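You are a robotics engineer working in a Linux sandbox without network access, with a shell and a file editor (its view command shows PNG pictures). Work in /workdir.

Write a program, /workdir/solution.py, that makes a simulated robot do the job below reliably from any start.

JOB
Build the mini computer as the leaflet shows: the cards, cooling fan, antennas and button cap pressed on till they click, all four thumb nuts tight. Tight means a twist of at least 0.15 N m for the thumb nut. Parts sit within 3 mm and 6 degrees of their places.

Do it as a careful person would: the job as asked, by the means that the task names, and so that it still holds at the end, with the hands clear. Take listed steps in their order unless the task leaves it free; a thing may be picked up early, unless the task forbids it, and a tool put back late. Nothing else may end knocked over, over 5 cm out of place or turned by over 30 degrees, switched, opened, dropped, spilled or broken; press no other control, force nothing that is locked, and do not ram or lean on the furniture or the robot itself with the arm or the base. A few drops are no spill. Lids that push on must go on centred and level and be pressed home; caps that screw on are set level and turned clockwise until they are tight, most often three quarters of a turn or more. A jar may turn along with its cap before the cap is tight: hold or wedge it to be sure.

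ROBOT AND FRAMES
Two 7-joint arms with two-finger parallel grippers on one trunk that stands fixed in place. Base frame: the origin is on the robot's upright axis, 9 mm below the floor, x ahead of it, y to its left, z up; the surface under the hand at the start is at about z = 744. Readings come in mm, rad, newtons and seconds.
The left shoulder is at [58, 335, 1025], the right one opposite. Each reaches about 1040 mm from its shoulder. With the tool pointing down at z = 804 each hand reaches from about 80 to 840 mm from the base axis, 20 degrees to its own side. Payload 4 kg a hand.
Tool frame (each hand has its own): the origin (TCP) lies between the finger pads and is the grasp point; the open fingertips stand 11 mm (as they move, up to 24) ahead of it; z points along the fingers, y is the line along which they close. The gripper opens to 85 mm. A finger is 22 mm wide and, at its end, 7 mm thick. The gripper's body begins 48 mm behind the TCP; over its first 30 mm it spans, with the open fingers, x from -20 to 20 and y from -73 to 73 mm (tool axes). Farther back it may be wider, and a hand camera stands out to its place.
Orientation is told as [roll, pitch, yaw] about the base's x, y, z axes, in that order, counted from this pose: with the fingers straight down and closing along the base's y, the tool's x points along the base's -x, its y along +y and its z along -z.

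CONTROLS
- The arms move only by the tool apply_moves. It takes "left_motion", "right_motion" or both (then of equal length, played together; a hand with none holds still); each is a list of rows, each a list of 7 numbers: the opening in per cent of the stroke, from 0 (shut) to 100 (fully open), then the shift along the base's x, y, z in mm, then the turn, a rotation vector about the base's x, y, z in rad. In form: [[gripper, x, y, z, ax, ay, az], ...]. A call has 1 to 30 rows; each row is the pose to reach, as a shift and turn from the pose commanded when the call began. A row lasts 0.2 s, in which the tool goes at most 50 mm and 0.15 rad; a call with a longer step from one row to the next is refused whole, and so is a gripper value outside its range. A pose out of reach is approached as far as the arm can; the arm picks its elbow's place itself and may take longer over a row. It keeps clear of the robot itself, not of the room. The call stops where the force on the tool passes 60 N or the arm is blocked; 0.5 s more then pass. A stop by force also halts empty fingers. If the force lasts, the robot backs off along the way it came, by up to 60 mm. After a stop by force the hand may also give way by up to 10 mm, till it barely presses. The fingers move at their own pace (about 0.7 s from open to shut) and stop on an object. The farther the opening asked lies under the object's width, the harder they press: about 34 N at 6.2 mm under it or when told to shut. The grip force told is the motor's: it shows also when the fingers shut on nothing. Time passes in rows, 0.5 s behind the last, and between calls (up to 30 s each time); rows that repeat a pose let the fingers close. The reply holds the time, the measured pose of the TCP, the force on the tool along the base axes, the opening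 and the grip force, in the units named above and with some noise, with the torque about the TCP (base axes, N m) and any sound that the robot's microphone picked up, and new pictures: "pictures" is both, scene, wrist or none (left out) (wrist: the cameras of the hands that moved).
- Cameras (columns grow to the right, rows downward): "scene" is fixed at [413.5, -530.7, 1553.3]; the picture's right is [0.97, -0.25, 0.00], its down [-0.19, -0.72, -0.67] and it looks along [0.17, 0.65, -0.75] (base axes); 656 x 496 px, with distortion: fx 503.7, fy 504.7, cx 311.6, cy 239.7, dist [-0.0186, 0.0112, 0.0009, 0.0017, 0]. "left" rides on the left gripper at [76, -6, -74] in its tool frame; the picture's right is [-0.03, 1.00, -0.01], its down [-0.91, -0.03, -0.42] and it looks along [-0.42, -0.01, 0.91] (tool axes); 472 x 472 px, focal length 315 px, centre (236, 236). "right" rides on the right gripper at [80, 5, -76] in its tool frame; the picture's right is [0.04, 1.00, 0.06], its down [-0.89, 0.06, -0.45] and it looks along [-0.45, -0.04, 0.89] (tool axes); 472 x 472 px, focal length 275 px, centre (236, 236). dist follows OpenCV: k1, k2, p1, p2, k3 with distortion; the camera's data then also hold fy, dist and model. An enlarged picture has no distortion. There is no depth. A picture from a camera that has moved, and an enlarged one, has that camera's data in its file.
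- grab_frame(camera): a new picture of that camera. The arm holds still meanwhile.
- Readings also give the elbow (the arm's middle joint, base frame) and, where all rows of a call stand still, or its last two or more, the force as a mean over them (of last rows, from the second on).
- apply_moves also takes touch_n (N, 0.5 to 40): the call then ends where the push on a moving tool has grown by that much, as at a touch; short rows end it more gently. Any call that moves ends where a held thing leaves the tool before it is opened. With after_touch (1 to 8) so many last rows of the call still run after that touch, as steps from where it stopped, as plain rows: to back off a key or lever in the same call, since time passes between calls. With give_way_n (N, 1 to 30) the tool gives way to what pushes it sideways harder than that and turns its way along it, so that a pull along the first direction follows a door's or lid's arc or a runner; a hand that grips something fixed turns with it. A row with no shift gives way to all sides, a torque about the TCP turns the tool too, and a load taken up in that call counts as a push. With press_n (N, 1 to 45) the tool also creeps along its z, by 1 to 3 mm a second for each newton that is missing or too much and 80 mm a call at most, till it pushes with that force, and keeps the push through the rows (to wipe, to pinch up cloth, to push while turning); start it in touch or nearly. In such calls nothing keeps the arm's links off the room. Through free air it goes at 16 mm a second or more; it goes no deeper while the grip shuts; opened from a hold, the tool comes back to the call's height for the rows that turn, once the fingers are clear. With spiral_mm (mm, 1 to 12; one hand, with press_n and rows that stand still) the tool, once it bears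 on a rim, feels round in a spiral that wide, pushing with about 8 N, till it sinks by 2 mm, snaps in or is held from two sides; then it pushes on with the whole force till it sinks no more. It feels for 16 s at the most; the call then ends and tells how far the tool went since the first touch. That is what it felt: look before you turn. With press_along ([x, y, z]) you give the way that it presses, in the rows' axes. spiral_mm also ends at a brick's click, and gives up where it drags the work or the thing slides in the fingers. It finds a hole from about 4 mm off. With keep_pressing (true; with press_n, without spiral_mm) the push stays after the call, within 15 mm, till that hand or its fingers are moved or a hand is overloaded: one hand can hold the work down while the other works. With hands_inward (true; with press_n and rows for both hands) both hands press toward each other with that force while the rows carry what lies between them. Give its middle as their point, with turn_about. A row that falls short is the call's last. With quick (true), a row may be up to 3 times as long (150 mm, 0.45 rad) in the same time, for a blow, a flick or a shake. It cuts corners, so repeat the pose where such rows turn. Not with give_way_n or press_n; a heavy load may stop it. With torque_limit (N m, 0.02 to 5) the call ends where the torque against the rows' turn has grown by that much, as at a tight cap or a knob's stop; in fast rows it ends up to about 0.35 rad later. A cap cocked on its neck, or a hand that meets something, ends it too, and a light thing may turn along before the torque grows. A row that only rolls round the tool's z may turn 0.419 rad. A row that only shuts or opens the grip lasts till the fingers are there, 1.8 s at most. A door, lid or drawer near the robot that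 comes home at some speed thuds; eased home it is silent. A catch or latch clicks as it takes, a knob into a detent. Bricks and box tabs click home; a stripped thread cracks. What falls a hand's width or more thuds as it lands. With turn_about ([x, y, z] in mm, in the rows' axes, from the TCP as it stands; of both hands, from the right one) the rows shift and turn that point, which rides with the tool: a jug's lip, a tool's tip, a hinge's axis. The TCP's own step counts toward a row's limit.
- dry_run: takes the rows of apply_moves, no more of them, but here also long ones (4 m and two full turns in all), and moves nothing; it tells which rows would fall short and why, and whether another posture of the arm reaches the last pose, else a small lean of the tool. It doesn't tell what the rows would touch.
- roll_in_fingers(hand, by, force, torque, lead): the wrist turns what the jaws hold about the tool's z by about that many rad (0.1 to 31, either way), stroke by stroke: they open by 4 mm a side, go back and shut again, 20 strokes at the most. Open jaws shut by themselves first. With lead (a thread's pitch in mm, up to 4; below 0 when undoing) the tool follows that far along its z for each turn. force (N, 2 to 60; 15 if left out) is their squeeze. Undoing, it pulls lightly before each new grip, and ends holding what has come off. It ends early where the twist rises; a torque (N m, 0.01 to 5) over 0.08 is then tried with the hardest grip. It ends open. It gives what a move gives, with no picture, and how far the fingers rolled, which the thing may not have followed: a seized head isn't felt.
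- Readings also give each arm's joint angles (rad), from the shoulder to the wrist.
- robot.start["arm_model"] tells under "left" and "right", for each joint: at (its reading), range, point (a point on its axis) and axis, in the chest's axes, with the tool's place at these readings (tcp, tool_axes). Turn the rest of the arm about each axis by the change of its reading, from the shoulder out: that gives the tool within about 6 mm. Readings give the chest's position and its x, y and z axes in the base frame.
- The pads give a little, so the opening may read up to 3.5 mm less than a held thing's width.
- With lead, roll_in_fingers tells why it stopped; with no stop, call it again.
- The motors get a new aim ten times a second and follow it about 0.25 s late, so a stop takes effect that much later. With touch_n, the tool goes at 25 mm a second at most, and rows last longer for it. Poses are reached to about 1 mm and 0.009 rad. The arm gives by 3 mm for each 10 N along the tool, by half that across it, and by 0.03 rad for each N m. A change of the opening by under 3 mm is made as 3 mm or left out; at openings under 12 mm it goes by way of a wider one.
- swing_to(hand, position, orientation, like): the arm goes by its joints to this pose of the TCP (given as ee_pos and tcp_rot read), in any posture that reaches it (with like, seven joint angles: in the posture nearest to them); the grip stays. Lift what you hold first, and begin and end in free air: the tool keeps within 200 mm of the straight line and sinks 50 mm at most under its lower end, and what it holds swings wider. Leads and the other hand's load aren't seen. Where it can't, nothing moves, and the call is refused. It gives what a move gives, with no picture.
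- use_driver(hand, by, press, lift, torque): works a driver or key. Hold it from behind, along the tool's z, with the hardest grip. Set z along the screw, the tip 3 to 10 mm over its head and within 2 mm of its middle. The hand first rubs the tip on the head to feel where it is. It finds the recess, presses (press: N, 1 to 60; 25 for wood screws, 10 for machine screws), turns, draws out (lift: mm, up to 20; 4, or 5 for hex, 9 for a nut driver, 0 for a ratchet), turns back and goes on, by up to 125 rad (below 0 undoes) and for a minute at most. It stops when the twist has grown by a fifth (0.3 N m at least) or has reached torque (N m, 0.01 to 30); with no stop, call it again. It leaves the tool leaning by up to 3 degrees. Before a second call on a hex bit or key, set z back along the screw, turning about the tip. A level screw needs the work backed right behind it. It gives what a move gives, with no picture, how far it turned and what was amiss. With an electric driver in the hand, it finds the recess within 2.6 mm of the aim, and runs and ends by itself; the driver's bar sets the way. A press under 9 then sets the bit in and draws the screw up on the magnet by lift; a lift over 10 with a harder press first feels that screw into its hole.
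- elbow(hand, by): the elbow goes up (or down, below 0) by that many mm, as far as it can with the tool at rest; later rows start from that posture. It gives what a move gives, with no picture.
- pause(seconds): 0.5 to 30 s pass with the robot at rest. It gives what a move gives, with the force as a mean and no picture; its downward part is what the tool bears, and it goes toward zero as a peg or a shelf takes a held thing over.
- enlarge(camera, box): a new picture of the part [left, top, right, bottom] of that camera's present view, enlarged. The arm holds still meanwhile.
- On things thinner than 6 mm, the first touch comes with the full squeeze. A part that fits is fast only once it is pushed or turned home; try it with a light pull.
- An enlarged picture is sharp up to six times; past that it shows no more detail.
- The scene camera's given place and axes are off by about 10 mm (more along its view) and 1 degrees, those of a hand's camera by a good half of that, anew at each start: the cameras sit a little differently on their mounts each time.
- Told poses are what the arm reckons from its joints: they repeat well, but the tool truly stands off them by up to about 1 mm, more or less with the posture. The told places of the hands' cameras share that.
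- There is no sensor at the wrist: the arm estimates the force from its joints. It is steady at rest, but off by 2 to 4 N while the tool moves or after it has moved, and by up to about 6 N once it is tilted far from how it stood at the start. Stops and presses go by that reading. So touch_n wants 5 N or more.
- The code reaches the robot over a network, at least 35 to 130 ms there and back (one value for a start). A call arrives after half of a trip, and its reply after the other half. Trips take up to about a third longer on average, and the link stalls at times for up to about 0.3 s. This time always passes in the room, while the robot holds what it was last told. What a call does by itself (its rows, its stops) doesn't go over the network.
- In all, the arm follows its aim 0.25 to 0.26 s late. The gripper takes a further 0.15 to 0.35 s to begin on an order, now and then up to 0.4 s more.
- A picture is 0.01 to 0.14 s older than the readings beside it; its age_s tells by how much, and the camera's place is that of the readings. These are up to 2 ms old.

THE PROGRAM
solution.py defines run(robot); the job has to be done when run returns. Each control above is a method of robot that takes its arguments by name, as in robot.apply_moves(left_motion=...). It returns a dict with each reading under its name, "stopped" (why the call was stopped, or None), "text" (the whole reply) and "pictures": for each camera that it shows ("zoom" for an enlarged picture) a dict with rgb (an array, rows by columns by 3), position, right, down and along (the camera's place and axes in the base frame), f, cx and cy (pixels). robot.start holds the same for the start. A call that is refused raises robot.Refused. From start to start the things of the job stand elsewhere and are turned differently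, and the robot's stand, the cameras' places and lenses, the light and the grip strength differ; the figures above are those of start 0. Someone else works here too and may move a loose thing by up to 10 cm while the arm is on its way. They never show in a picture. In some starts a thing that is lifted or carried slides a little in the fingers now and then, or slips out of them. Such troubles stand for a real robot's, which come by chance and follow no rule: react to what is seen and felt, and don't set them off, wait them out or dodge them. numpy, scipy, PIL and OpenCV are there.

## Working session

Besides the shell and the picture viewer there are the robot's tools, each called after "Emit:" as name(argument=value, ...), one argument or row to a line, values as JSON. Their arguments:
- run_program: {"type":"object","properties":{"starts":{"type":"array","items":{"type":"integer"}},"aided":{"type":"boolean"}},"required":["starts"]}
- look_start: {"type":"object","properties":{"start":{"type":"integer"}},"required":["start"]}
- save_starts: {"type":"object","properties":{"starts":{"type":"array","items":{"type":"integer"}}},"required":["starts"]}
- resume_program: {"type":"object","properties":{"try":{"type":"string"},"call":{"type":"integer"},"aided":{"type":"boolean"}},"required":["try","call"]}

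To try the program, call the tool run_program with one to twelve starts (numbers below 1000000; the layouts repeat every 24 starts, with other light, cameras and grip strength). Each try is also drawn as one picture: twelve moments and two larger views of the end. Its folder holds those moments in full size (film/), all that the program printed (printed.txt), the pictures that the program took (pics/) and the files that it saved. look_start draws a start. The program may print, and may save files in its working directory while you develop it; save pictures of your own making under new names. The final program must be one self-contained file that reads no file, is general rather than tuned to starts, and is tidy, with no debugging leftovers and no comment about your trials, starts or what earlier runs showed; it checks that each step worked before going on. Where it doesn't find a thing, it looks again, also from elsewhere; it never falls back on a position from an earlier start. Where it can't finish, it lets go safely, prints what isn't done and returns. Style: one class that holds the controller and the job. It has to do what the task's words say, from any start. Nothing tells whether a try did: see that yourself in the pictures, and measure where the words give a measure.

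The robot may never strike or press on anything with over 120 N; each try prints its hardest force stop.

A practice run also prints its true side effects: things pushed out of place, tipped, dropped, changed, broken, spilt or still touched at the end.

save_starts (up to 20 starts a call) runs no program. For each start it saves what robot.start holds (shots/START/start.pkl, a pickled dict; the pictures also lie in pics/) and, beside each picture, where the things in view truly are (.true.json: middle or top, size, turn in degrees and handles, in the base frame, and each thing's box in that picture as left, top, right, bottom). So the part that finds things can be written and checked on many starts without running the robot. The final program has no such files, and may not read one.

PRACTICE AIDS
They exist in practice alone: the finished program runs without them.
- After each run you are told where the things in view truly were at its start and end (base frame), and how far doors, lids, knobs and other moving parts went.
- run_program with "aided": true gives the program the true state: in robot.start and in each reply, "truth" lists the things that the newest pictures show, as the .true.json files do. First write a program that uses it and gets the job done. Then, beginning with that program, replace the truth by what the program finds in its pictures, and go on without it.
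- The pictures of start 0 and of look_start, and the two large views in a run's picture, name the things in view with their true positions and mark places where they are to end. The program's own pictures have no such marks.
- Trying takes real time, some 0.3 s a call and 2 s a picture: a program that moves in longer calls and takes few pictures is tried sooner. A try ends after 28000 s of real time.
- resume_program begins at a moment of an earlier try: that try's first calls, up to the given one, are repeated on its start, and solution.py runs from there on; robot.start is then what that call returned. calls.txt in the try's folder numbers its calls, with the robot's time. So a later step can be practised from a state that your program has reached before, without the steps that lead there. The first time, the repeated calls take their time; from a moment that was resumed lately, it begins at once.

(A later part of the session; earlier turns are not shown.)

Emit:
run_program(
  starts=[0,1,2,3,4,6,8,11,12,13,14,15],
  aided=true,
)

```text
start 0: the program ran to its end; ended at 1497 s after 754 calls; force stops 0; side effects: none; picture: runs/025_start0/film.png
truly, at the start (base frame, mm): base plate middle [429.0, 185.0, 784.0], turned -151.0 degrees; main board middle [664.0, 364.0, 754.0], turned -76.0 degrees; processor middle [683.0, -127.0, 762.0], turned 105.0 degrees; top plate middle [440.0, 385.0, 753.0], turned 13.0 degrees; spacer middle [668.0, -169.0, 775.0], turned -129.0 degrees; spacer middle [535.0, 23.0, 767.0], turned 59.0 degrees; spacer middle [643.0, 151.0, 767.0], turned 85.0 degrees; spacer middle [438.0, 33.0, 767.0], turned -153.0 degrees; memory stick middle [735.0, 52.0, 767.0], turned -82.0 degrees; memory stick middle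 [740.0, 16.0, 767.0], turned -82.0 degrees; storage card middle [745.0, -21.0, 767.0], turned -82.0 degrees; network card middle [665.0, 6.0, 767.0], turned 98.0 degrees; thumb nut middle [547.0, -122.0, 750.0], turned 27.0 degrees; thumb nut middle [462.0, -3.0, 750.0], turned 106.0 degrees; thumb nut middle [910.0, -95.0, 750.0], turned -175.0 degrees; antenna middle [778.0, -166.0, 792.0], turned -122.0 degrees
truly, at the end (base frame, mm): base plate middle [434.0, 179.0, 784.0], turned -154.0 degrees; main board middle [435.0, 180.0, 772.0], turned 26.0 degrees; top plate middle [434.0, 179.0, 819.0], turned 26.0 degrees; spacer middle [343.0, 199.0, 787.0], turned -134.0 degrees; spacer middle [394.0, 94.0, 787.0], turned 81.0 degrees; spacer middle [526.0, 158.0, 787.0], turned -163.0 degrees; network card middle [446.0, 129.0, 779.0], turned -154.0 degrees; thumb nut middle [394.0, 94.0, 825.0], turned -34.0 degrees; thumb nut middle [475.0, 264.0, 825.0], turned 47.0 degrees; thumb nut middle [526.0, 159.0, 825.0], turned 121.0 degrees; thumb nut middle [342.0, 200.0, 825.0], turned -107.0 degrees; antenna middle [441.0, 244.0, 852.0], turned -96.0 degrees; antenna middle [379.0, 214.0, 852.0], turned 114.0 degrees; button cap middle [483.0, 169.0, 819.0], turned 53.0 degrees; purple plug middle [512.0, -486.0, 750.0], turned 3.0 degrees; purple patch lead middle [542.0, -560.0, 747.0]
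Setback: the memory stick has slipped out.
Setback: the memory stick doesn't go into its seat.
Setback: dropped.
Setback: the thumb nut has slipped out.
Setback: the fingers missed the antenna.
The computer is built.

start 1: the program ran to its end; ended at 673 s after 310 calls; force stops 1, the hardest at 60 N; side effects: none; picture: runs/025_start1/film.png
truly, at the start (base frame, mm): base plate middle [578.0, -164.0, 768.0], turned 83.0 degrees; main board middle [521.0, 57.0, 739.0], turned -116.0 degrees; processor middle [634.0, -494.0, 747.0], turned 75.0 degrees; heat sink middle [1015.0, 65.0, 742.0], turned 107.0 degrees; top plate middle [746.0, 51.0, 738.0], turned -71.0 degrees; spacer middle [492.0, -542.0, 751.0], turned 97.0 degrees; spacer middle [567.0, -538.0, 751.0], turned 152.0 degrees; spacer middle [494.0, -353.0, 751.0], turned -178.0 degrees; spacer middle [744.0, -252.0, 751.0], turned 138.0 degrees; memory stick middle [702.0, -332.0, 752.0], turned -87.0 degrees; memory stick middle [704.0, -367.0, 752.0], turned -87.0 degrees; storage card middle [706.0, -402.0, 752.0], turned -87.0 degrees; network card middle [631.0, -370.0, 752.0], turned -87.0 degrees; cooling fan middle [788.0, 248.0, 735.0], turned -102.0 degrees; thumb nut middle [705.0, -237.0, 735.0], turned -4.0 degrees; thumb nut middle [794.0, -593.0, 735.0], turned 11.0 degrees
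truly, at the end (base frame, mm): base plate middle [579.0, -168.0, 768.0], turned 84.0 degrees; main board middle [580.0, -169.0, 756.0], turned -96.0 degrees; processor middle [582.0, -158.0, 752.0], turned 84.0 degrees; heat sink middle [1015.0, 65.0, 742.0], turned 107.0 degrees; top plate middle [746.0, 51.0, 738.0], turned -71.0 degrees; spacer middle [492.0, -542.0, 751.0], turned 97.0 degrees; spacer middle [567.0, -538.0, 751.0], turned 152.0 degrees; spacer middle [494.0, -353.0, 751.0], turned -178.0 degrees; spacer middle [744.0, -252.0, 751.0], turned 138.0 degrees; memory stick middle [576.0, -204.0, 763.0], turned -96.0 degrees; memory stick middle [574.0, -226.0, 763.0], turned -96.0 degrees; storage card middle [586.0, -109.0, 763.0], turned -96.0 degrees; cooling fan middle [788.0, 248.0, 735.0], turned -102.0 degrees; thumb nut middle [705.0, -237.0, 735.0], turned -4.0 degrees; thumb nut middle [794.0, -593.0, 735.0], turned 11.0 degrees; thumb nut middle [654.0, -600.0, 735.0], turned 130.0 degrees
Setback: the storage card has slipped out.
Setback: neither hand can take the heat sink.
Setback: neither hand can take the heat sink.
Setback: neither hand can take the heat sink.
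Setback: neither hand can take the heat sink.
Setback: neither hand can take the heat sink.
Setback: neither hand can take the heat sink.
Setback: neither hand can take the heat sink.
Setback: neither hand can take the heat sink.
Stopped: 8 attempts have failed.
Not done: heat sink, cooling fan, spacer, spacer, spacer, spacer, top plate, thumb nut, thumb nut, thumb nut, thumb nut, button cap, antenna, antenna.

start 2: the program ran to its end; ended at 2008 s after 1056 calls; force stops 0; side effects: none; picture: runs/025_start2/film.png
truly, at the start (base frame, mm): base plate middle [543.0, -14.0, 773.0], turned 90.0 degrees; main board middle [720.0, 214.0, 744.0], turned -95.0 degrees; processor middle [640.0, -353.0, 752.0], turned -115.0 degrees; heat sink middle [686.0, 354.0, 747.0], turned -44.0 degrees; top plate middle [432.0, 225.0, 744.0], turned 90.0 degrees; spacer middle [734.0, -493.0, 757.0], turned 166.0 degrees; spacer middle [840.0, -384.0, 757.0], turned -69.0 degrees; spacer middle [672.0, -1.0, 757.0], turned -115.0 degrees; spacer middle [503.0, -145.0, 757.0], turned -2.0 degrees; memory stick middle [757.0, -227.0, 757.0], turned -109.0 degrees; memory stick middle [745.0, -261.0, 757.0], turned 71.0 degrees; storage card middle [734.0, -294.0, 757.0], turned -109.0 degrees; network card middle [676.0, -236.0, 757.0], turned -109.0 degrees; cooling fan middle [735.0, -38.0, 741.0], turned 133.0 degrees; thumb nut middle [901.0, 265.0, 741.0], turned 83.0 degrees; thumb nut middle [690.0, -72.0, 741.0], turned 66.0 degrees
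truly, at the end (base frame, mm): base plate middle [545.0, -19.0, 773.0], turned 89.0 degrees; main board middle [546.0, -19.0, 761.0], turned -91.0 degrees; top plate middle [546.0, -18.0, 807.0], turned -91.0 degrees; spacer middle [600.0, -91.0, 776.0], turned 166.0 degrees; spacer middle [491.0, 53.0, 776.0], turned -41.0 degrees; spacer middle [488.0, -88.0, 776.0], turned -55.0 degrees; memory stick middle [545.0, -77.0, 769.0], turned -91.0 degrees; thumb nut middle [488.0, -88.0, 811.0], turned 2.0 degrees; thumb nut middle [603.0, 51.0, 811.0], turned 7.0 degrees; thumb nut middle [491.0, 53.0, 811.0], turned 29.0 degrees; thumb nut middle [600.0, -90.0, 811.0], turned 134.0 degrees; antenna middle [599.0, -53.0, 839.0], turned 80.0 degrees; antenna middle [600.0, 14.0, 839.0], turned -106.0 degrees; button cap middle [517.0, -56.0, 807.0], turned 172.0 degrees; purple patch lead middle [443.0, -668.0, 738.0]; purple plug middle [519.0, -688.0, 741.0], turned -133.0 degrees
Setback: the network card has slipped out.
Setback: the fingers missed the network card.
Setback: stopped in row 20 (left hand): the held thing left the tool; the commanded pose is now the measured one.
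Setback: the spacer has slipped out.
Setback: the spacer isn't where it was.
Setback: the spacer isn't where it was.
Setback: stopped in row 12 (right hand): the held thing left the tool; the commanded pose is now the measured one.
Setback: stopped in row 4 (right hand): the held thing left the tool; the commanded pose is now the measured one.
Setback: the fingers missed the thumb nut.
Setback: the thumb nut isn't where it was.
Setback: dropped.
Setback: stopped in row 12 (right hand): the held thing left the tool; the commanded pose is now the measured one.
The computer is built.

start 3: the program ran to its end; ended at 3589 s after 1625 calls; force stops 0; side effects: mc memory0 on the floor; picture: runs/025_start3/film.png
truly, at the start (base frame, mm): base plate middle [686.0, 83.0, 766.0], turned 86.0 degrees; main board middle [483.0, 261.0, 738.0], turned -149.0 degrees; processor middle [680.0, -303.0, 746.0], turned 108.0 degrees; heat sink middle [780.0, 484.0, 741.0], turned 53.0 degrees; top plate middle [850.0, 297.0, 737.0], turned 2.0 degrees; spacer middle [676.0, -207.0, 757.0], turned -66.0 degrees; spacer middle [872.0, -258.0, 750.0], turned 121.0 degrees; spacer middle [546.0, -65.0, 750.0], turned -107.0 degrees; spacer middle [410.0, -138.0, 750.0], turned 100.0 degrees; memory stick middle [709.0, -129.0, 750.0], turned -76.0 degrees; memory stick middle [717.0, -163.0, 750.0], turned -76.0 degrees; storage card middle [725.0, -196.0, 750.0], turned -76.0 degrees; network card middle [647.0, -180.0, 750.0], turned -76.0 degrees; cooling fan middle [558.0, -383.0, 734.0], turned 156.0 degrees; thumb nut middle [436.0, -207.0, 734.0], turned 52.0 degrees; thumb nut middle [670.0, 322.0, 734.0], turned -127.0 degrees
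truly, at the end (base frame, mm): base plate middle [656.0, 82.0, 766.0], turned 67.0 degrees; main board middle [656.0, 82.0, 755.0], turned 67.0 degrees; processor middle [695.0, -374.0, 731.0], turned 104.0 degrees; top plate middle [653.0, 82.0, 800.0], turned 67.0 degrees; spacer middle [362.0, -243.0, 734.0], turned 152.0 degrees; spacer middle [680.0, -3.0, 769.0], turned 173.0 degrees; spacer middle [549.0, -55.0, 734.0], turned -103.0 degrees; memory stick middle [392.0, 43.0, 731.0], turned -15.0 degrees; storage card middle [354.0, -470.0, 731.0], turned 120.0 degrees; network card middle [718.0, -45.0, 731.0], turned 8.0 degrees; cooling fan middle [558.0, -383.0, 734.0], turned 156.0 degrees; thumb nut middle [371.0, 389.0, 734.0], turned -15.0 degrees; thumb nut middle [632.0, 168.0, 803.0], turned 67.0 degrees; thumb nut middle [809.0, 79.0, 734.0], turned -111.0 degrees; antenna middle [777.0, -399.0, 734.0], turned -52.0 degrees; antenna middle [785.0, -425.0, 734.0], turned -48.0 degrees
 take the network card.
Setback: the fingers missed the network card.
Setback: the fingers met something beside the network card.
GIVE UP network card
Setback: the computer isn't where it was.
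Setback: the computer isn't where it was.
Setback: the computer isn't where it was.
Setback: the computer isn't where it was.
Setback: the computer isn't where it was.
Setback: the computer isn't where it was.
Setback: stopped in row 6 (right hand): the held thing left the tool; the commanded pose is now the measured one.
Setback: the fingers met something beside the storage card.
GIVE UP storage card
Setback: the fingers met something beside the cooling fan.
Setback: neither hand can take the cooling fan.
Setback: the fingers met something beside the cooling fan.
Setback: neither hand can take the cooling fan.
Setback: the fingers met something beside the cooling fan.
Setback: neither hand can take the cooling fan.
Setback: the fingers met something beside the cooling fan.
Setback: neither hand can take the cooling fan.
GIVE UP cooling fan
Setback: the computer isn't where it was.
Setback: the computer isn't where it was.
Setback: the computer isn't where it was.
Setback: stopped in row 24 (right hand): the held thing left the tool; the commanded pose is now the measured one.
Setback: the computer isn't where it was.
Setback: the computer isn't where it was.
Setback: the computer isn't where it was.
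Setback: the computer isn't where it was.
GIVE UP spacer
Setback: the fingers met something beside the spacer.
Setback: the fingers met something beside the spacer.
Setback: the fingers met something beside the spacer.
Setback: the fingers met something beside the spacer.
Setback: the fingers met something beside the spacer.
Setback: the fingers met something beside the spacer.
Setback: the fingers met something beside the spacer.
Setback: neither hand can take the spacer.
GIVE UP spacer
Setback: stopped in row 24 (left hand): the held thing left the tool; the commanded pose is now the measured one.
Setback: the computer can't be made out.
Setback: the computer can't be made out.
Setback: the computer can't be made out.
Setback: the computer can't be made out.
Setback: the computer can't be made out.
Setback: the computer can't be made out.
Setback: the computer can't be made out.
GIVE UP thumb nut
Stopped: stopped in row 6 (left hand): the held thing left the tool; the commanded pose is now the measured one.
Not done: thumb nut, thumb nut, button cap, antenna, antenna.

start 4: the program ran to its end; ended at 777 s after 363 calls; force stops 0; side effects: mc drive on the floor; picture: runs/025_start4/film.png
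truly, at the start (base frame, mm): base plate middle [573.0, 159.0, 770.0], turned 178.0 degrees; main board middle [815.0, 324.0, 739.0], turned 86.0 degrees; processor middle [631.0, -238.0, 748.0], turned 129.0 degrees; heat sink middle [581.0, 353.0, 742.0], turned 80.0 degrees; top plate middle [370.0, 260.0, 739.0], turned -78.0 degrees; spacer middle [491.0, -24.0, 753.0], turned -148.0 degrees; spacer middle [669.0, -387.0, 753.0], turned -37.0 degrees; spacer middle [456.0, -162.0, 753.0], turned -143.0 degrees; spacer middle [899.0, -259.0, 753.0], turned 15.0 degrees; memory stick middle [656.0, -49.0, 753.0], turned -74.0 degrees; memory stick middle [666.0, -85.0, 753.0], turned -74.0 degrees; storage card middle [677.0, -121.0, 753.0], turned -74.0 degrees; network card middle [591.0, -106.0, 753.0], turned -74.0 degrees; cooling fan middle [735.0, 525.0, 735.0], turned 22.0 degrees; thumb nut middle [503.0, 12.0, 735.0], turned -3.0 degrees; thumb nut middle [732.0, 35.0, 735.0], turned 90.0 degrees
truly, at the end (base frame, mm): base plate middle [572.0, 159.0, 770.0], turned 178.0 degrees; main board middle [572.0, 160.0, 758.0], turned 178.0 degrees; processor middle [585.0, 160.0, 753.0], turned 87.0 degrees; heat sink middle [581.0, 353.0, 742.0], turned 80.0 degrees; top plate middle [370.0, 260.0, 739.0], turned -78.0 degrees; spacer middle [491.0, -24.0, 753.0], turned -148.0 degrees; spacer middle [669.0, -387.0, 753.0], turned -37.0 degrees; spacer middle [456.0, -162.0, 753.0], turned -143.0 degrees; spacer middle [899.0, -259.0, 753.0], turned 15.0 degrees; memory stick middle [511.0, 162.0, 765.0], turned -2.0 degrees; memory stick middle [535.0, 161.0, 765.0], turned -2.0 degrees; storage card middle [372.0, 450.0, -3.0], turned 168.0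 degrees; network card middle [586.0, 211.0, 765.0], turned -2.0 degrees; cooling fan middle [735.0, 525.0, 735.0], turned 22.0 degrees; thumb nut middle [503.0, 12.0, 735.0], turned -3.0 degrees; thumb nut middle [732.0, 35.0, 735.0], turned 90.0 degrees
Setback: the fingers missed the main board.
Setback: the main board isn't where it was.
Setback: stopped in row 7 (left hand): the held thing left the tool; the commanded pose is now the measured one.
Setback: dropped.
Setback: the storage card isn't where it was.
Setback: the storage card isn't where it was.
Setback: the storage card isn't where it was.
Setback: the storage card isn't where it was.
Setback: the storage card isn't where it was.
Setback: the storage card isn't where it was.
Setback: the storage card isn't where it was.
GIVE UP storage card
Stopped: stopped in row 9 (left hand): the held thing left the tool; the commanded pose is now the measured one.
Not done: heat sink, cooling fan, spacer, spacer, spacer, spacer, top plate, thumb nut, thumb nut, thumb nut, thumb nut, button cap, antenna, antenna.

start 6: the program ran to its end; ended at 1746 s after 881 calls; force stops 1, the hardest at 60 N; side effects: none; picture: runs/025_start6/film.png
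truly, at the start (base frame, mm): base plate middle [649.0, 14.0, 768.0], turned -83.0 degrees; main board middle [639.0, 404.0, 738.0], turned 86.0 degrees; processor middle [708.0, -329.0, 746.0], turned 94.0 degrees; heat sink middle [947.0, 349.0, 741.0], turned -70.0 degrees; top plate middle [482.0, 177.0, 737.0], turned -174.0 degrees; spacer middle [864.0, 78.0, 751.0], turned 122.0 degrees; spacer middle [551.0, -203.0, 751.0], turned -84.0 degrees; spacer middle [555.0, -320.0, 751.0], turned 133.0 degrees; spacer middle [691.0, -246.0, 758.0], turned 54.0 degrees; memory stick middle [727.0, -155.0, 751.0], turned -73.0 degrees; memory stick middle [738.0, -190.0, 751.0], turned -73.0 degrees; storage card middle [748.0, -224.0, 751.0], turned -73.0 degrees; network card middle [666.0, -211.0, 751.0], turned -73.0 degrees; cooling fan middle [506.0, 13.0, 734.0], turned -99.0 degrees; thumb nut middle [589.0, -244.0, 734.0], turned 117.0 degrees; thumb nut middle [442.0, -185.0, 734.0], turned -57.0 degrees
truly, at the end (base frame, mm): base plate middle [762.0, -7.0, 768.0], turned -83.0 degrees; main board middle [763.0, -6.0, 755.0], turned 97.0 degrees; top plate middle [762.0, -7.0, 802.0], turned 97.0 degrees; spacer middle [714.0, -85.0, 770.0], turned -76.0 degrees; spacer middle [696.0, 58.0, 770.0], turned 138.0 degrees; spacer middle [828.0, -71.0, 770.0], turned 93.0 degrees; storage card middle [770.0, -68.0, 763.0], turned -83.0 degrees; thumb nut middle [828.0, -72.0, 808.0], turned 94.0 degrees; thumb nut middle [696.0, 58.0, 808.0], turned -105.0 degrees; thumb nut middle [714.0, -86.0, 808.0], turned 168.0 degrees; thumb nut middle [810.0, 71.0, 808.0], turned -80.0 degrees; antenna middle [704.0, 21.0, 834.0], turned 144.0 degrees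; antenna middle [712.0, -47.0, 834.0], turned -35.0 degrees; button cap middle [787.0, 35.0, 802.0], turned -96.0 degrees; purple patch lead middle [523.0, -619.0, 731.0]
Setback: dropped.
Setback: the fingers missed the network card.
Setback: the fingers met something beside the network card.
Setback: the network card doesn't go into its seat.
Setback: the computer isn't where it was.
Setback: the network card doesn't go into its seat.
Setback: the computer isn't where it was.
Setback: the network card doesn't go into its seat.
GIVE UP network card
Setback: the computer isn't where it was.
Setback: the cooling fan has slipped out.
Setback: there is no room for both hands at the thumb nut.
Setback: there is no room for both hands at the thumb nut.
Setback: there is no room for both hands at the thumb nut.
Setback: there is no room for both hands at the thumb nut.
Setback: there is no room for both hands at the thumb nut.
Setback: there is no room for both hands at the thumb nut.
Setback: there is no room for both hands at the thumb nut.
Setback: there is no room for both hands at the thumb nut.
GIVE UP thumb nut
Setback: neither hand can take the thumb nut.
Setback: neither hand can take the thumb nut.
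Setback: there is no room for both hands at the thumb nut.
Setback: there is no room for both hands at the thumb nut.
Setback: there is no room for both hands at the thumb nut.
Setback: there is no room for both hands at the thumb nut.
Setback: there is no room for both hands at the thumb nut.
Setback: there is no room for both hands at the thumb nut.
GIVE UP thumb nut
The computer is built.

start 8: the program ran to its end; ended at 2730 s after 1564 calls; force stops 0; side effects: none; picture: runs/025_start8/film.png
truly, at the start (base frame, mm): base plate middle [694.0, 4.0, 769.0], turned 163.0 degrees; main board middle [896.0, 322.0, 741.0], turned 97.0 degrees; processor middle [689.0, -296.0, 749.0], turned -91.0 degrees; heat sink middle [715.0, 413.0, 744.0], turned -125.0 degrees; top plate middle [701.0, 239.0, 741.0], turned 73.0 degrees; spacer middle [886.0, -288.0, 753.0], turned 13.0 degrees; spacer middle [705.0, -234.0, 761.0], turned 115.0 degrees; spacer middle [463.0, -279.0, 753.0], turned 174.0 degrees; spacer middle [630.0, -297.0, 753.0], turned -29.0 degrees; memory stick middle [752.0, -139.0, 754.0], turned -90.0 degrees; memory stick middle [752.0, -173.0, 754.0], turned 90.0 degrees; storage card middle [753.0, -208.0, 754.0], turned -90.0 degrees; network card middle [681.0, -173.0, 754.0], turned -90.0 degrees; cooling fan middle [910.0, -355.0, 737.0], turned -67.0 degrees; thumb nut middle [577.0, -155.0, 737.0], turned 159.0 degrees; thumb nut middle [544.0, 275.0, 737.0], turned -8.0 degrees
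truly, at the end (base frame, mm): base plate middle [654.0, -20.0, 769.0], turned 95.0 degrees; main board middle [654.0, -20.0, 758.0], turned 95.0 degrees; top plate middle [653.0, -19.0, 802.0], turned 95.0 degrees; spacer middle [714.0, -83.0, 772.0], turned 118.0 degrees; spacer middle [593.0, 44.0, 772.0], turned 179.0 degrees; spacer middle [605.0, -92.0, 772.0], turned -21.0 degrees; storage card middle [660.0, -79.0, 765.0], turned -85.0 degrees; thumb nut middle [714.0, -83.0, 807.0], turned 106.0 degrees; thumb nut middle [593.0, 44.0, 807.0], turned -61.0 degrees; thumb nut middle [605.0, -93.0, 807.0], turned 88.0 degrees; thumb nut middle [702.0, 53.0, 807.0], turned 125.0 degrees; antenna middle [543.0, -159.0, 737.0], turned -40.0 degrees; antenna middle [567.0, -150.0, 737.0], turned 134.0 degrees; button cap middle [678.0, 20.0, 802.0], turned -161.0 degrees; purple patch lead middle [495.0, -662.0, 735.0]
Setback: the main board has slipped out.
Setback: dropped.
Setback: no hand gets the processor to its seat.
Setback: no hand gets the processor to its seat.
Setback: no hand gets the processor to its seat.
Setback: no hand gets the processor to its seat.
Setback: no hand gets the processor to its seat.
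Setback: no hand gets the processor to its seat.
Setback: no hand gets the processor to its seat.
GIVE UP processor
Setback: the network card doesn't go into its seat.
Setback: there is no room for both hands at the thumb nut.
Setback: there is no room for both hands at the thumb nut.
Setback: there is no room for both hands at the thumb nut.
Setback: there is no room for both hands at the thumb nut.
Setback: there is no room for both hands at the thumb nut.
Setback: there is no room for both hands at the thumb nut.
Setback: there is no room for both hands at the thumb nut.
Setback: there is no room for both hands at the thumb nut.
GIVE UP thumb nut
Setback: the button cap has slipped out.
Setback: the antenna doesn't go into its seat.
Setback: the antenna doesn't go into its seat.
Setback: the antenna isn't where it was.
Setback: the antenna doesn't go into its seat.
Setback: the antenna doesn't go into its seat.
Setback: the antenna isn't where it was.
Setback: the fingers met something beside the antenna.
Setback: the fingers met something beside the antenna.
GIVE UP antenna
Setback: the fingers met something beside the antenna.
Setback: the fingers met something beside the antenna.
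Setback: the fingers met something beside the antenna.
Setback: the fingers met something beside the antenna.
Setback: the fingers met something beside the antenna.
Setback: the fingers met something beside the antenna.
Setback: the fingers met something beside the antenna.
Setback: the fingers met something beside the antenna.
GIVE UP antenna
The computer is built.

start 11: the program ran to its end; ended at 1434 s after 747 calls; force stops 0; side effects: none; picture: runs/025_start11/film.png
truly, at the start (base frame, mm): base plate middle [442.0, 0.0, 778.0], turned 98.0 degrees; main board middle [758.0, 267.0, 747.0], turned -167.0 degrees; processor middle [625.0, -240.0, 755.0], turned -111.0 degrees; heat sink middle [567.0, 487.0, 750.0], turned 35.0 degrees; top plate middle [544.0, 234.0, 746.0], turned -83.0 degrees; spacer middle [865.0, -361.0, 760.0], turned -118.0 degrees; spacer middle [549.0, -155.0, 760.0], turned -38.0 degrees; spacer middle [600.0, -307.0, 768.0], turned -65.0 degrees; spacer middle [554.0, -430.0, 760.0], turned -115.0 degrees; memory stick middle [701.0, -72.0, 760.0], turned -89.0 degrees; memory stick middle [702.0, -110.0, 760.0], turned -89.0 degrees; storage card middle [702.0, -147.0, 760.0], turned -89.0 degrees; network card middle [623.0, -111.0, 760.0], turned -89.0 degrees; cooling fan middle [795.0, 430.0, 743.0], turned 15.0 degrees; thumb nut middle [610.0, -4.0, 743.0], turned 49.0 degrees; thumb nut middle [732.0, -428.0, 743.0], turned -97.0 degrees
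truly, at the end (base frame, mm): base plate middle [441.0, -3.0, 778.0], turned 99.0 degrees; top plate middle [441.0, -4.0, 813.0], turned 99.0 degrees; thumb nut middle [393.0, -87.0, 818.0], turned 5.0 degrees; thumb nut middle [512.0, -69.0, 818.0], turned -146.0 degrees; thumb nut middle [489.0, 80.0, 818.0], turned 170.0 degrees; thumb nut middle [371.0, 62.0, 818.0], turned 170.0 degrees; antenna middle [380.0, 22.0, 848.0], turned 157.0 degrees; antenna middle [391.0, -48.0, 848.0], turned 3.0 degrees; button cap middle [465.0, 41.0, 813.0], turned 166.0 degrees; purple patch lead middle [449.0, -732.0, 740.0]
Setback: dropped.
Setback: the spacer isn't where it was.
Setback: stopped in row 7 (right hand): the held thing left the tool; the commanded pose is now the measured one.
Setback: the top plate has slipped out.
The computer is built.

start 12: the program ran to its end; ended at 1324 s after 735 calls; force stops 0; side effects: none; picture: runs/025_start12/film.png
truly, at the start (base frame, mm): base plate middle [644.0, -13.0, 782.0], turned -166.0 degrees; main board middle [462.0, 260.0, 752.0], turned 23.0 degrees; processor middle [626.0, -302.0, 760.0], turned 52.0 degrees; heat sink middle [429.0, 34.0, 755.0], turned -91.0 degrees; top plate middle [745.0, 178.0, 751.0], turned -97.0 degrees; spacer middle [806.0, 58.0, 765.0], turned -114.0 degrees; spacer middle [488.0, -449.0, 765.0], turned -36.0 degrees; spacer middle [710.0, -314.0, 773.0], turned -177.0 degrees; spacer middle [584.0, -170.0, 765.0], turned -169.0 degrees; memory stick middle [723.0, -154.0, 765.0], turned -100.0 degrees; memory stick middle [717.0, -190.0, 765.0], turned -100.0 degrees; storage card middle [710.0, -225.0, 765.0], turned -100.0 degrees; network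 card middle [642.0, -176.0, 765.0], turned -100.0 degrees; thumb nut middle [582.0, 162.0, 748.0], turned 29.0 degrees; thumb nut middle [813.0, -378.0, 748.0], turned -148.0 degrees; thumb nut middle [440.0, -165.0, 748.0], turned -152.0 degrees
truly, at the end (base frame, mm): base plate middle [622.0, -17.0, 782.0], turned -177.0 degrees; main board middle [622.0, -17.0, 770.0], turned 3.0 degrees; top plate middle [623.0, -18.0, 816.0], turned 3.0 degrees; spacer middle [553.0, -79.0, 784.0], turned -173.0 degrees; spacer middle [547.0, 36.0, 784.0], turned -168.0 degrees; storage card middle [559.0, -20.0, 777.0], turned 3.0 degrees; network card middle [613.0, -68.0, 777.0], turned -177.0 degrees; thumb nut middle [691.0, 44.0, 822.0], turned -21.0 degrees; thumb nut middle [553.0, -79.0, 822.0], turned 154.0 degrees; thumb nut middle [547.0, 37.0, 822.0], turned 64.0 degrees; antenna middle [654.0, 39.0, 849.0], turned -70.0 degrees; antenna middle [586.0, 35.0, 849.0], turned -114.0 degrees; button cap middle [663.0, -45.0, 816.0], turned 151.0 degrees; purple plug middle [403.0, -720.0, 749.0], turned -106.0 degrees; purple patch lead middle [338.0, -743.0, 746.0]; purple plug middle [427.0, -758.0, 749.0], turned -89.0 degrees
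Setback: the memory stick has slipped out.
Setback: dropped.
Setback: dropped.
The computer is built.

start 13: the program ran to its end; ended at 1388 s after 718 calls; force stops 1, the hardest at 60 N; side effects: none; picture: runs/025_start13/film.png
truly, at the start (base frame, mm): base plate middle [581.0, -137.0, 766.0], turned 153.0 degrees; main board middle [875.0, 35.0, 738.0], turned -81.0 degrees; processor middle [652.0, -498.0, 746.0], turned 54.0 degrees; heat sink middle [673.0, 274.0, 741.0], turned -76.0 degrees; top plate middle [611.0, 73.0, 738.0], turned 167.0 degrees; spacer middle [599.0, -333.0, 750.0], turned -174.0 degrees; spacer middle [680.0, -411.0, 758.0], turned -80.0 degrees; spacer middle [779.0, -272.0, 750.0], turned -140.0 degrees; spacer middle [777.0, -171.0, 750.0], turned -99.0 degrees; memory stick middle [738.0, -350.0, 751.0], turned -98.0 degrees; memory stick middle [734.0, -383.0, 751.0], turned 82.0 degrees; storage card middle [729.0, -418.0, 751.0], turned -98.0 degrees; network card middle [663.0, -374.0, 751.0], turned -98.0 degrees; cooling fan middle [483.0, -526.0, 734.0], turned -14.0 degrees; thumb nut middle [519.0, 278.0, 734.0], turned -134.0 degrees; thumb nut middle [648.0, -600.0, 734.0], turned -126.0 degrees
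truly, at the end (base frame, mm): base plate middle [579.0, -134.0, 766.0], turned 153.0 degrees; main board middle [578.0, -134.0, 755.0], turned -27.0 degrees; top plate middle [579.0, -135.0, 799.0], turned -27.0 degrees; spacer middle [665.0, -117.0, 769.0], turned -171.0 degrees; spacer middle [615.0, -215.0, 769.0], turned -95.0 degrees; thumb nut middle [493.0, -151.0, 804.0], turned 172.0 degrees; thumb nut middle [543.0, -54.0, 804.0], turned 180.0 degrees; thumb nut middle [665.0, -117.0, 804.0], turned 1.0 degrees; thumb nut middle [615.0, -214.0, 804.0], turned -75.0 degrees; antenna middle [632.0, -104.0, 830.0], turned -166.0 degrees; antenna middle [574.0, -74.0, 830.0], turned -53.0 degrees; button cap middle [599.0, -177.0, 799.0], turned 56.0 degrees; purple patch lead middle [405.0, -772.0, 732.0]
Setback: dropped.
Setback: the memory stick doesn't go into its seat.
Setback: the heat sink doesn't go into its seat.
Setback: the spacer has slipped out.
The computer is built.

start 14: the program ran to its end; ended at 1366 s after 711 calls; force stops 1, the hardest at 61 N; side effects: none; picture: runs/025_start14/film.png
truly, at the start (base frame, mm): base plate middle [632.0, 125.0, 768.0], turned 32.0 degrees; main board middle [365.0, 200.0, 738.0], turned -177.0 degrees; processor middle [655.0, -289.0, 747.0], turned -115.0 degrees; heat sink middle [567.0, 563.0, 741.0], turned -90.0 degrees; top plate middle [744.0, 332.0, 738.0], turned -76.0 degrees; spacer middle [514.0, -111.0, 751.0], turned -125.0 degrees; spacer middle [661.0, -206.0, 759.0], turned -163.0 degrees; spacer middle [530.0, -166.0, 751.0], turned -7.0 degrees; spacer middle [666.0, -345.0, 759.0], turned -153.0 degrees; memory stick middle [705.0, -116.0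, 751.0], turned -81.0 degrees; memory stick middle [711.0, -152.0, 751.0], turned -81.0 degrees; storage card middle [716.0, -187.0, 751.0], turned -81.0 degrees; network card middle [637.0, -163.0, 751.0], turned -81.0 degrees; cooling fan middle [601.0, 315.0, 734.0], turned -136.0 degrees; thumb nut middle [493.0, -163.0, 734.0], turned -19.0 degrees; thumb nut middle [800.0, 51.0, 734.0], turned -131.0 degrees
truly, at the end (base frame, mm): base plate middle [647.0, 129.0, 768.0], turned 31.0 degrees; main board middle [648.0, 129.0, 756.0], turned -149.0 degrees; top plate middle [648.0, 129.0, 802.0], turned -149.0 degrees; spacer middle [738.0, 118.0, 770.0], turned -120.0 degrees; spacer middle [616.0, 43.0, 770.0], turned -5.0 degrees; thumb nut middle [616.0, 43.0, 808.0], turned -75.0 degrees; thumb nut middle [738.0, 117.0, 808.0], turned 178.0 degrees; thumb nut middle [557.0, 141.0, 808.0], turned -108.0 degrees; thumb nut middle [679.0, 215.0, 808.0], turned -40.0 degrees; antenna middle [705.0, 100.0, 834.0], turned 88.0 degrees; antenna middle [647.0, 65.0, 834.0], turned 148.0 degrees; button cap middle [600.0, 134.0, 802.0], turned -67.0 degrees; purple patch lead middle [490.0, -620.0, 732.0]; purple plug middle [558.0, -572.0, 735.0], turned -95.0 degrees
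Setback: dropped.
Setback: the antenna has slipped out.
The computer is built.

start 15: the program ran to its end; ended at 2218 s after 1046 calls; force stops 0; side effects: none; picture: runs/025_start15/film.png
truly, at the start (base frame, mm): base plate middle [532.0, -148.0, 781.0], turned -21.0 degrees; main board middle [834.0, 130.0, 752.0], turned 75.0 degrees; processor middle [579.0, -451.0, 760.0], turned 75.0 degrees; heat sink middle [515.0, 348.0, 755.0], turned -46.0 degrees; top plate middle [541.0, 98.0, 751.0], turned 12.0 degrees; spacer middle [772.0, -236.0, 764.0], turned 151.0 degrees; spacer middle [701.0, -135.0, 764.0], turned 173.0 degrees; spacer middle [763.0, -600.0, 764.0], turned -24.0 degrees; spacer middle [452.0, -309.0, 764.0], turned 134.0 degrees; memory stick middle [691.0, -306.0, 765.0], turned -104.0 degrees; memory stick middle [682.0, -341.0, 765.0], turned -104.0 degrees; storage card middle [674.0, -376.0, 765.0], turned -104.0 degrees; network card middle [609.0, -323.0, 765.0], turned -104.0 degrees; cooling fan middle [693.0, -616.0, 748.0], turned -131.0 degrees; thumb nut middle [758.0, 20.0, 748.0], turned -75.0 degrees; thumb nut middle [441.0, -362.0, 748.0], turned -23.0 degrees
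truly, at the end (base frame, mm): base plate middle [543.0, -149.0, 781.0], turned -22.0 degrees; main board middle [543.0, -149.0, 769.0], turned 158.0 degrees; top plate middle [542.0, -149.0, 816.0], turned 158.0 degrees; spacer middle [589.0, -229.0, 784.0], turned -178.0 degrees; spacer middle [497.0, -68.0, 784.0], turned -17.0 degrees; spacer middle [454.0, -175.0, 784.0], turned 135.0 degrees; thumb nut middle [497.0, -68.0, 821.0], turned -127.0 degrees; thumb nut middle [454.0, -175.0, 821.0], turned -63.0 degrees; thumb nut middle [588.0, -229.0, 821.0], turned 138.0 degrees; thumb nut middle [631.0, -122.0, 821.0], turned 113.0 degrees; antenna middle [490.0, -187.0, 848.0], turned -91.0 degrees; antenna middle [554.0, -213.0, 848.0], turned 118.0 degrees; button cap middle [517.0, -108.0, 816.0], turned 2.0 degrees; purple plug middle [371.0, -790.0, 748.0], turned -36.0 degrees; purple plug middle [446.0, -849.0, 748.0], turned -65.0 degrees; purple patch lead middle [349.0, -870.0, 745.0]
Setback: dropped.
Setback: the memory stick can't be found.
Setback: the memory stick can't be found.
Setback: the memory stick can't be found.
Setback: the memory stick can't be found.
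Setback: the memory stick can't be found.
Setback: the memory stick can't be found.
Setback: the memory stick can't be found.
Setback: the memory stick can't be found.
GIVE UP memory stick
Setback: neither hand can take the heat sink.
Setback: the heat sink can't be found.
Setback: the fingers missed the cooling fan.
Setback: the cooling fan isn't where it was.
Setback: dropped.
Setback: the thumb nut has slipped out.
Setback: the fingers met something beside the thumb nut.
The computer is built.
```

```bash
cd /workdir; cat dev/lg.sh; for s in 1 6 13 14; do echo "== $s"; grep -n "60 N\|passe\|force" runs/025_start$s/log.txt | cut -c1-260 | head -3; done; grep -n "TROUBLE\|DROP\|GIVE" runs/025_start6/log.txt | cut -c1-100 | head -20
```

```text
#!/bin/bash
# lg.sh RUN from to [width] : terse log
awk -v a=$2 -v b=$3 '{n=substr($1,2)+0; if(n>=a&&n<=b)print}' /workdir/runs/$1/log.txt | grep -v 'apply_moves stopped in row [0-9]* (\w* hand): TOUCH\|lookout\|doubt\|stops so far: [0-9]*$' | sed 's/(\([0-9.]*\))/\1/g; s/\.0\([],]\)/\1/g' | cut -c1-${4:-170}
== 1
82:[169 v55] apply_moves stops so far: 1, the hardest at 60 N | stopped in row 3 (right hand): the force on the tool passed its limit at 60 N (the readings are from after the stop); the commanded pose is now the measured one
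83:[170 v55] apply_moves stops so far: 1, the hardest at 60 N
84:[171 v55] apply_moves stops so far: 1, the hardest at 60 N
== 6
196:[335 v94] apply_moves stops so far: 5, the hardest at 60 N | stopped in row 3 (left hand): the force on the tool passed its limit at 60 N (the readings are from after the stop); the commanded pose is now the measured one
198:[336 v94] apply_moves stops so far: 6, the hardest at 60 N | stopped in row 7 (left hand): the arm was blocked (hand on something outside); the commanded pose is now the measured one
200:[337 v94] apply_moves the left tool went since the first touch: [0.2, -2.1, 0.0] | stops so far: 6, the hardest at 60 N
== 13
119:[233 v72] apply_moves stops so far: 1, the hardest at 60 N | stopped in row 3 (right hand): the force on the tool passed its limit at 60 N (the readings are from after the stop); the commanded pose is now the measured one
120:[234 v72] apply_moves stops so far: 1, the hardest at 60 N
121:[235 v72] apply_moves stops so far: 1, the hardest at 60 N
== 14
79:[170 v53] apply_moves stops so far: 1, the hardest at 61 N | stopped in row 3 (right hand): the force on the tool passed its limit at 61 N (the readings are from after the stop); the commanded pose is now the measured one
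84:[196 v60] DROP network card [ 660.3 -120.6  822.8]
85:[198 v60] TROUBLE dropped
94:[222 v68] TROUBLE the fingers missed the network card
100:[230 v70] TROUBLE the fingers met something beside the network card
142:[292 v83] TROUBLE the network card doesn't go into its seat
160:[306 v88] TROUBLE the computer isn't where it was
210:[341 v94] TROUBLE the network card doesn't go into its seat
229:[355 v99] TROUBLE the computer isn't where it was
280:[389 v105] TROUBLE the network card doesn't go into its seat
281:[389 v105] GIVE UP network card
320:[421 v114] TROUBLE the computer isn't where it was
379:[469 v126] DROP cooling fan [504.    9.6 779.6]
382:[472 v127] TROUBLE the cooling fan has slipped out
657:[707 v200] TROUBLE there is no room for both hands at the thumb nut
661:[708 v200] TROUBLE there is no room for both hands at the thumb nut
664:[708 v200] TROUBLE there is no room for both hands at the thumb nut
667:[708 v200] TROUBLE there is no room for both hands at the thumb nut
670:[708 v200] TROUBLE there is no room for both hands at the thumb nut
673:[708 v200] TROUBLE there is no room for both hands at the thumb nut
676:[708 v200] TROUBLE there is no room for both hands at the thumb nut
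```

```bash
cd /workdir; cat src/d_arm.py
```

```text
# ---------------------------------------------------------------- the arms' reach and outline

HANDS = {"left": 1, "right": -1}
UPPER_ARM, FOREARM, WRIST_TO_TCP = 420.8, 314.4, 309.5
STRETCH = 731  # the farthest that a wrist is sent from its shoulder
WIDE_OPEN = 85
SLACK, RELEASE = 9, 5  # how much wider than a part the fingers open to take it and to let it go
OTHER = {"left": "right", "right": "left"}


def tool_pose(position, yaw, lean=(0, 0, 0)):
    """A tool that points down, turned by yaw and then tipped by the level rotation vector lean."""
    return frame(position, turn(lean) @ turn(yaw * Z) @ FINGERS_DOWN)


def yaw_and_lean(tool):
    lean = turn_between(-Z, tool[:3, 2])
    return heading(turn(-lean) @ -tool[:3, 0]), lean


def way_in(tool):
    """The steepest direction along which the open fingers can come round a thing."""
    return unit(tool[2, 1] * tool[:3, 1] - Z)


def posture(shoulder, tool):
    """How an arm with its elbow up stands at a tool pose: its stretch, the wrist's bend, swing and roll."""
    wrist = at(tool, -WRIST_TO_TCP * Z)
    stretch = norm(wrist - shoulder)
    ahead = (wrist - shoulder) / stretch
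    side = unit(np.cross(Z, ahead))
    run = min((stretch ** 2 + UPPER_ARM ** 2 - FOREARM ** 2) / (2 * stretch), UPPER_ARM)
    elbow = shoulder + run * ahead + np.sqrt(UPPER_ARM ** 2 - run ** 2) * np.cross(ahead, side)
    forearm = unit(wrist - elbow)
    hinge = unit(np.cross(forearm, tool[:3, 2]))
    return Record(wrist=wrist, elbow=elbow, stretch=stretch, azimuth=heading(ahead),
                  bend=np.arccos(np.clip(forearm @ tool[:3, 2], -1, 1)), swing=np.arccos(np.clip(hinge @ side, -1, 1)),
                  roll=np.arctan2(-hinge @ tool[:3, 0], -hinge @ tool[:3, 1]))


def arm_model(start, hand):
    model, chest = start["arm_model"][hand], start["chest position"]
    axes = Rotation.from_matrix(np.transpose(model["tool_axes"])).as_matrix()
    return Record(points=np.add(model["point"], chest), axes=np.array(model["axis"]), angles=np.array(model["at"]),
                  limits=np.array(model["range"])[:, 1], tool=frame(np.add(model["tcp"], chest), axes))


def rehearse(arm, angles, poses):
    """The joint angles and the elbow's places of an arm that follows the poses with the least turning of its joints."""
    history, elbows = [], []
    for goal in [*poses, poses[-1]]:
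        pose, points, axes = np.eye(4), [], []
        for point, axis, twist in zip(arm.points, arm.axes, turn(arm.axes * (angles - arm.angles)[:, None])):
            points.append(at(pose, point))
            axes.append(pose[:3, :3] @ axis)
            pose = pose @ frame(point - twist @ point, twist)
        history.append(angles)
        elbows.append(points[3])
        tool = pose @ arm.tool
        jacobian = np.c_[np.cross(axes, tool[:3, 3] - points) / 1000, axes]
        miss = np.r_[(goal - tool)[:3, 3] / 1000, turn_of(goal @ inv(tool))]
        angles = angles + jacobian @ np.linalg.solve(jacobian.T @ jacobian + 0.001 * np.eye(6), miss)
    return np.array(history), np.array(elbows)


def pulled_in(shoulder, tool, stretch=STRETCH):
    """The pose, shifted level toward the shoulder as far as it has to be for the arm to reach it."""
    arm = at(tool, -WRIST_TO_TCP * Z) - shoulder
    excess = norm(arm[:2]) - np.sqrt(max(stretch ** 2 - arm[2] ** 2, 0))
    return moved(tool, -max(excess, 0) * unit(arm * (1, 1, 0)))


def hand_balls(opening):
    """Balls (x, y, z, radius) in the tool frame that fill the fingers, the gripper, its cameras and the wrist."""
    tip, side = tip_ahead(opening), opening / 2
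    finger = [(x, side + 3.7, tip - z, 4) for x in (-7.5, -2.5, 2.5, 7.5) for z in (3.8, 9, 15, 21, 27, 33)]
    finger += [(x, side + 9, tip - z, 5) for x in (-3, 3) for z in (11, 19, 27, 35)]
    finger += [(x, side + y, tip - z, 9) for x in (-7, 7) for y, z in ((6, 44), (16, 45), (25, 51))]
    finger += [(x, (1 - t) * (side + 24) + t * (54 + side / 10), tip - 52 - t * (30 + side / 2), 11)
               for x in (-9, 9) for t in (0.33, 0.67, 1)]
    finger += [(x, side / 2 + 9, tip - z, 12) for x in (-9, 9) for z in (54, 68)]
    finger += [(0, 18, -68, 21), (0, 22, -92, 22), (62, 28, -153, 25)]
    body = [(80, 0, -94, 25), (52, 0, -112, 14), (-42, 0, -96, 22), (-42, 0, -114, 22), (62, 0, -153, 25)]
    body += [(0, 0, z, 46) for z in (-125, -160, -200, -240, -280, -315)]
    finger = np.array(finger)
    return np.r_[finger, finger * (1, -1, 1, 1), body]


def part_balls(part):
    """Balls in the base frame that mark the outline of a part."""
    points = [centre + half * corner for centre, half in zip(part.shape.centres, part.shape.halves)
              for corner in product(*(np.linspace(-1, 1, 1 + int(np.ceil(h / 6))) for h in half))]
    points = np.array(points)
    if part.shape.rounds.all():
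        points[:, :2] = unit(points[:, :2]) * abs(points[:, :2]).max(1, keepdims=True)
    return np.c_[spot(part, points), np.zeros(len(points))]


def placed_balls(pose, balls):
    return np.c_[at(pose, balls[:, :3]), balls[:, 3]]


def distances(part, points):
    """Signed distances of points from a part's surface."""
    offset = abs(at(inv(part.pose), points)[:, None] / part.scale - part.shape.centres)
    beyond = offset - part.shape.halves
    rounds = part.shape.rounds
    beyond[:, rounds, 0] = norm(offset[:, rounds, :2], axis=2) - part.shape.halves[rounds, 0]
    beyond[:, rounds, 1] = -1e3
    return (norm(np.maximum(beyond, 0), axis=2) + np.minimum(beyond.max(2), 0)).min(1) * part.scale


def clearance(balls, things, enough=40.0):
    least = enough
    for other in things:
        near = norm(balls[:, :3] - middle(other), axis=1) - balls[:, 3] < radius(other) + least
        if near.any():
            least = min(least, (distances(other, balls[near, :3]) - balls[near, 3]).min())
    return least


def gap_between(balls, more):
    return (cdist(balls[:, :3], more[:, :3]) - balls[:, 3:] - more[:, 3]).min()


# ---------------------------------------------------------------- holds and seats

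# Where the fingers take a part: x, y, height of the fingertips, width, direction of closing.  The best comes first.
HOLDS = {
    "base plate": [(x, y, 40, 5.7, heading((x, y))) for x, y in POSTS],
    "main board": [(SOCKET, 56, 4.5, 21.5, PI / 2), (SOCKET, 56, 4.5, 51.5, 0), (49, 0, 3.2, 32.3, 0)],
    "top plate": [(SOCKET, 0, 5.5, 50, 0), (SOCKET + 8, 0, 5.5, 54, PI / 2)],
    "processor": [(0, 0, -1.5, 34, 0), (0, 0, 0.1, 34, 0)],
    **{kind: [(0, 0, 14, 4.8, 0)] for kind in CARDS},
    "heat sink": [(0, 0, 7, 50, 0)], "cooling fan": [(0, 0, 2.5, 49.8, 0)],
    "spacer": [(0, 0, 24, 14, 0), (0, 0, 35, 14, 0)], "thumb nut": [(0, 0, 2.5, 22.1, 0)],
    "antenna": [(0, 0, 32, 9, 0)], "button cap": [(0, 0, 2.5, 17.9, 0)],
}


def leaflet_step(kind, on, place, entry, fixing=None, yaw=0.0, short=0.0):
    """A part's seat on another one.  It is let go `short` above the seat, `entry` below where it meets its guide."""
    return Record(kind=kind, on=on, place=np.add(place, short * Z), entry=entry, fixing=fixing, yaw=yaw, short=short)


LEAFLET = [
    leaflet_step("main board", "base plate", (0, 0, 18.2), 63),
    leaflet_step("processor", "main board", (SOCKET, 0, 3), 3, "settle", short=3.8),
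    *(leaflet_step("memory stick", "main board", (x, 0, 2.5), 6, "click") for x in (37, 61)),
    leaflet_step("network card", "main board", (SOCKET, -51, 2.5), 6, "click", PI / 2),
    leaflet_step("storage card", "main board", (-64, 0, 2.5), 6, "click"),
    leaflet_step("heat sink", "main board", (SOCKET, 0, 8.2), 5, "settle"),
    leaflet_step("cooling fan", "heat sink", (0, 0, 20), 6, "click"),
    *(leaflet_step("spacer", "base plate", (*post, 20), 61) for post in POSTS),
    leaflet_step("top plate", "base plate", (0, 0, 66), 15),
    *(leaflet_step("thumb nut", "base plate", (*POSTS[k], 69), 5, "thread", short=7) for k in (0, 2, 1, 3)),
    leaflet_step("button cap", "top plate", (*STEM, 3), 6, "click"),
    *(leaflet_step("antenna", "top plate", (*stud, 3), 8, "click") for stud in STUDS),
]
ATTEMPTS = 8
TIGHT = 0.3  # N m; twice what is asked for, since the wrist's reading of it is rough
BRACING_POINTS = [(72, 0, 3), (-72, 0, 3), (0, -56, 3), (0, 56, 3)]


def turns(count):
    return 2 * PI * np.arange(count) / count


def holds(part, tilts):
    """Poses of the tool for the holds in which a part goes into its seat, tilted about the closing line.

    Each comes with its width, its cost and how often it may be tried at the seat."""
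    for tilt, flip, (rank, (x, y, z, width, direction)) in product(
            tilts, turns(max(FOLDS.get(part.kind, 24), 2)), enumerate(HOLDS[part.kind])):
        closing, width = turn((direction + flip) * Z) @ X, width * part.scale
        pad = part.scale * np.array([x, y, z]) + 11 * (np.cos(tilt) + abs(np.sin(tilt))) * Z
        tool = part.pose @ tool_pose(pad, direction + flip - PI / 2, tilt * closing) @ frame((11 - tip_ahead(width)) * Z)
        yield Record(tool=tool, width=width, cost=3 * tilt ** 2 + 0.6 * rank * (part.kind != "base plate"), tries=2)


def pinches(part):
    """Poses of the tool for pinching a part by its first piece, whatever way it lies."""
    axes, half, is_round = part.pose[:3, :3], part.shape.halves[0] * part.scale, part.shape.rounds[0]
    centre, first = spot(part, part.shape.centres[0]), heading(axes[2]) + PI / 2 if is_round else 0
    deepest = np.clip(norm(axes[2] * half) - 1, 2.1, 11)
    for line in (Z, -Z, *(turn((first + angle) * Z) @ X for angle in turns(12 if is_round else 4))):
        closing, width = axes @ line, 2 * norm(line * half)
        if abs(closing[2]) > 0.45 or not 8 < width < WIDE_OPEN - SLACK:
            continue
        upright = tool_pose(centre, heading(closing) - PI / 2, turn_between(closing * (1, 1, 0), closing))
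        flank = at(upright, np.outer(steps(norm(upright[:3, 0] @ axes * half), 1), X))
        for tilt, aside, share in product(steps(1.05, PI / 12), steps(1, 1 / 3) * min(len(flank) / 2, 15), (1, 0.5)):
            shift = (aside, 0, share * deepest - 11 * abs(np.sin(tilt)))
            tool = upright @ frame(shift, turn(tilt * Y)) @ frame(-tip_ahead(width) * Z)
            x, _, z = at(inv(tool), flank).T
            contact = ((abs(x) < 11) & (z < tip_ahead(width) - 0.5)).sum()
            if contact > 4:
                yield Record(tool=tool, width=width, cost=3 * tilt ** 2 + 2 / share + 25 / contact + abs(aside) / 50, tries=0)


def touching(point, axes):
    """The tool's pose at which the lowest edge of the shut fingertips is on a point."""
    tips = np.array([(10 * i, 6 * j, tip_ahead(0)) for i, j in SIGNS]) @ axes.T
    return frame(point - tips[tips[:, 2] < tips[:, 2].min() + 0.8].mean(0), axes)


def attitudes(grasp):
    """The ways up in which a grasp lets its part be set down, with their costs: best upright, else on its side."""
    part, back = posed(grasp.part, np.eye(4)), -grasp.in_hand[2, :3]
    half, hand = part.shape.halves[0], placed_balls(inv(grasp.in_hand), hand_balls(grasp.width))
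    for up in (Z, -Z, *([unit(back * (1, 1, 0))] if part.shape.rounds[0] else [X, -X, Y, -Y])):
        lean, topples = np.arccos(np.clip(back @ up, -1, 1)), norm(up * half) > 4.5 * half.min()
        if lean < 1.25 and abs(grasp.in_hand[1, :3] @ up) < 0.3 \
                and min(hand[:, :3] @ up - hand[:, 3]) > min(part_balls(part)[:, :3] @ up) - 2.2:
            upright = abs(up[2]) if part.kind in ENDS_ALIKE else up[2]
            yield Record(grasp=grasp, axes=turn(turn_between(up, Z)),
                         cost=grasp.cost + 3 * lean ** 2 - 15 * upright + 50 * topples)


def cost_of(option):
    return option.cost


def likenesses(kind, pose):
    """The poses in which a part looks and fits the same."""
    return [pose @ frame(axes=turn(angle * Z)) for angle in turns(FOLDS.get(kind, 12))]
```

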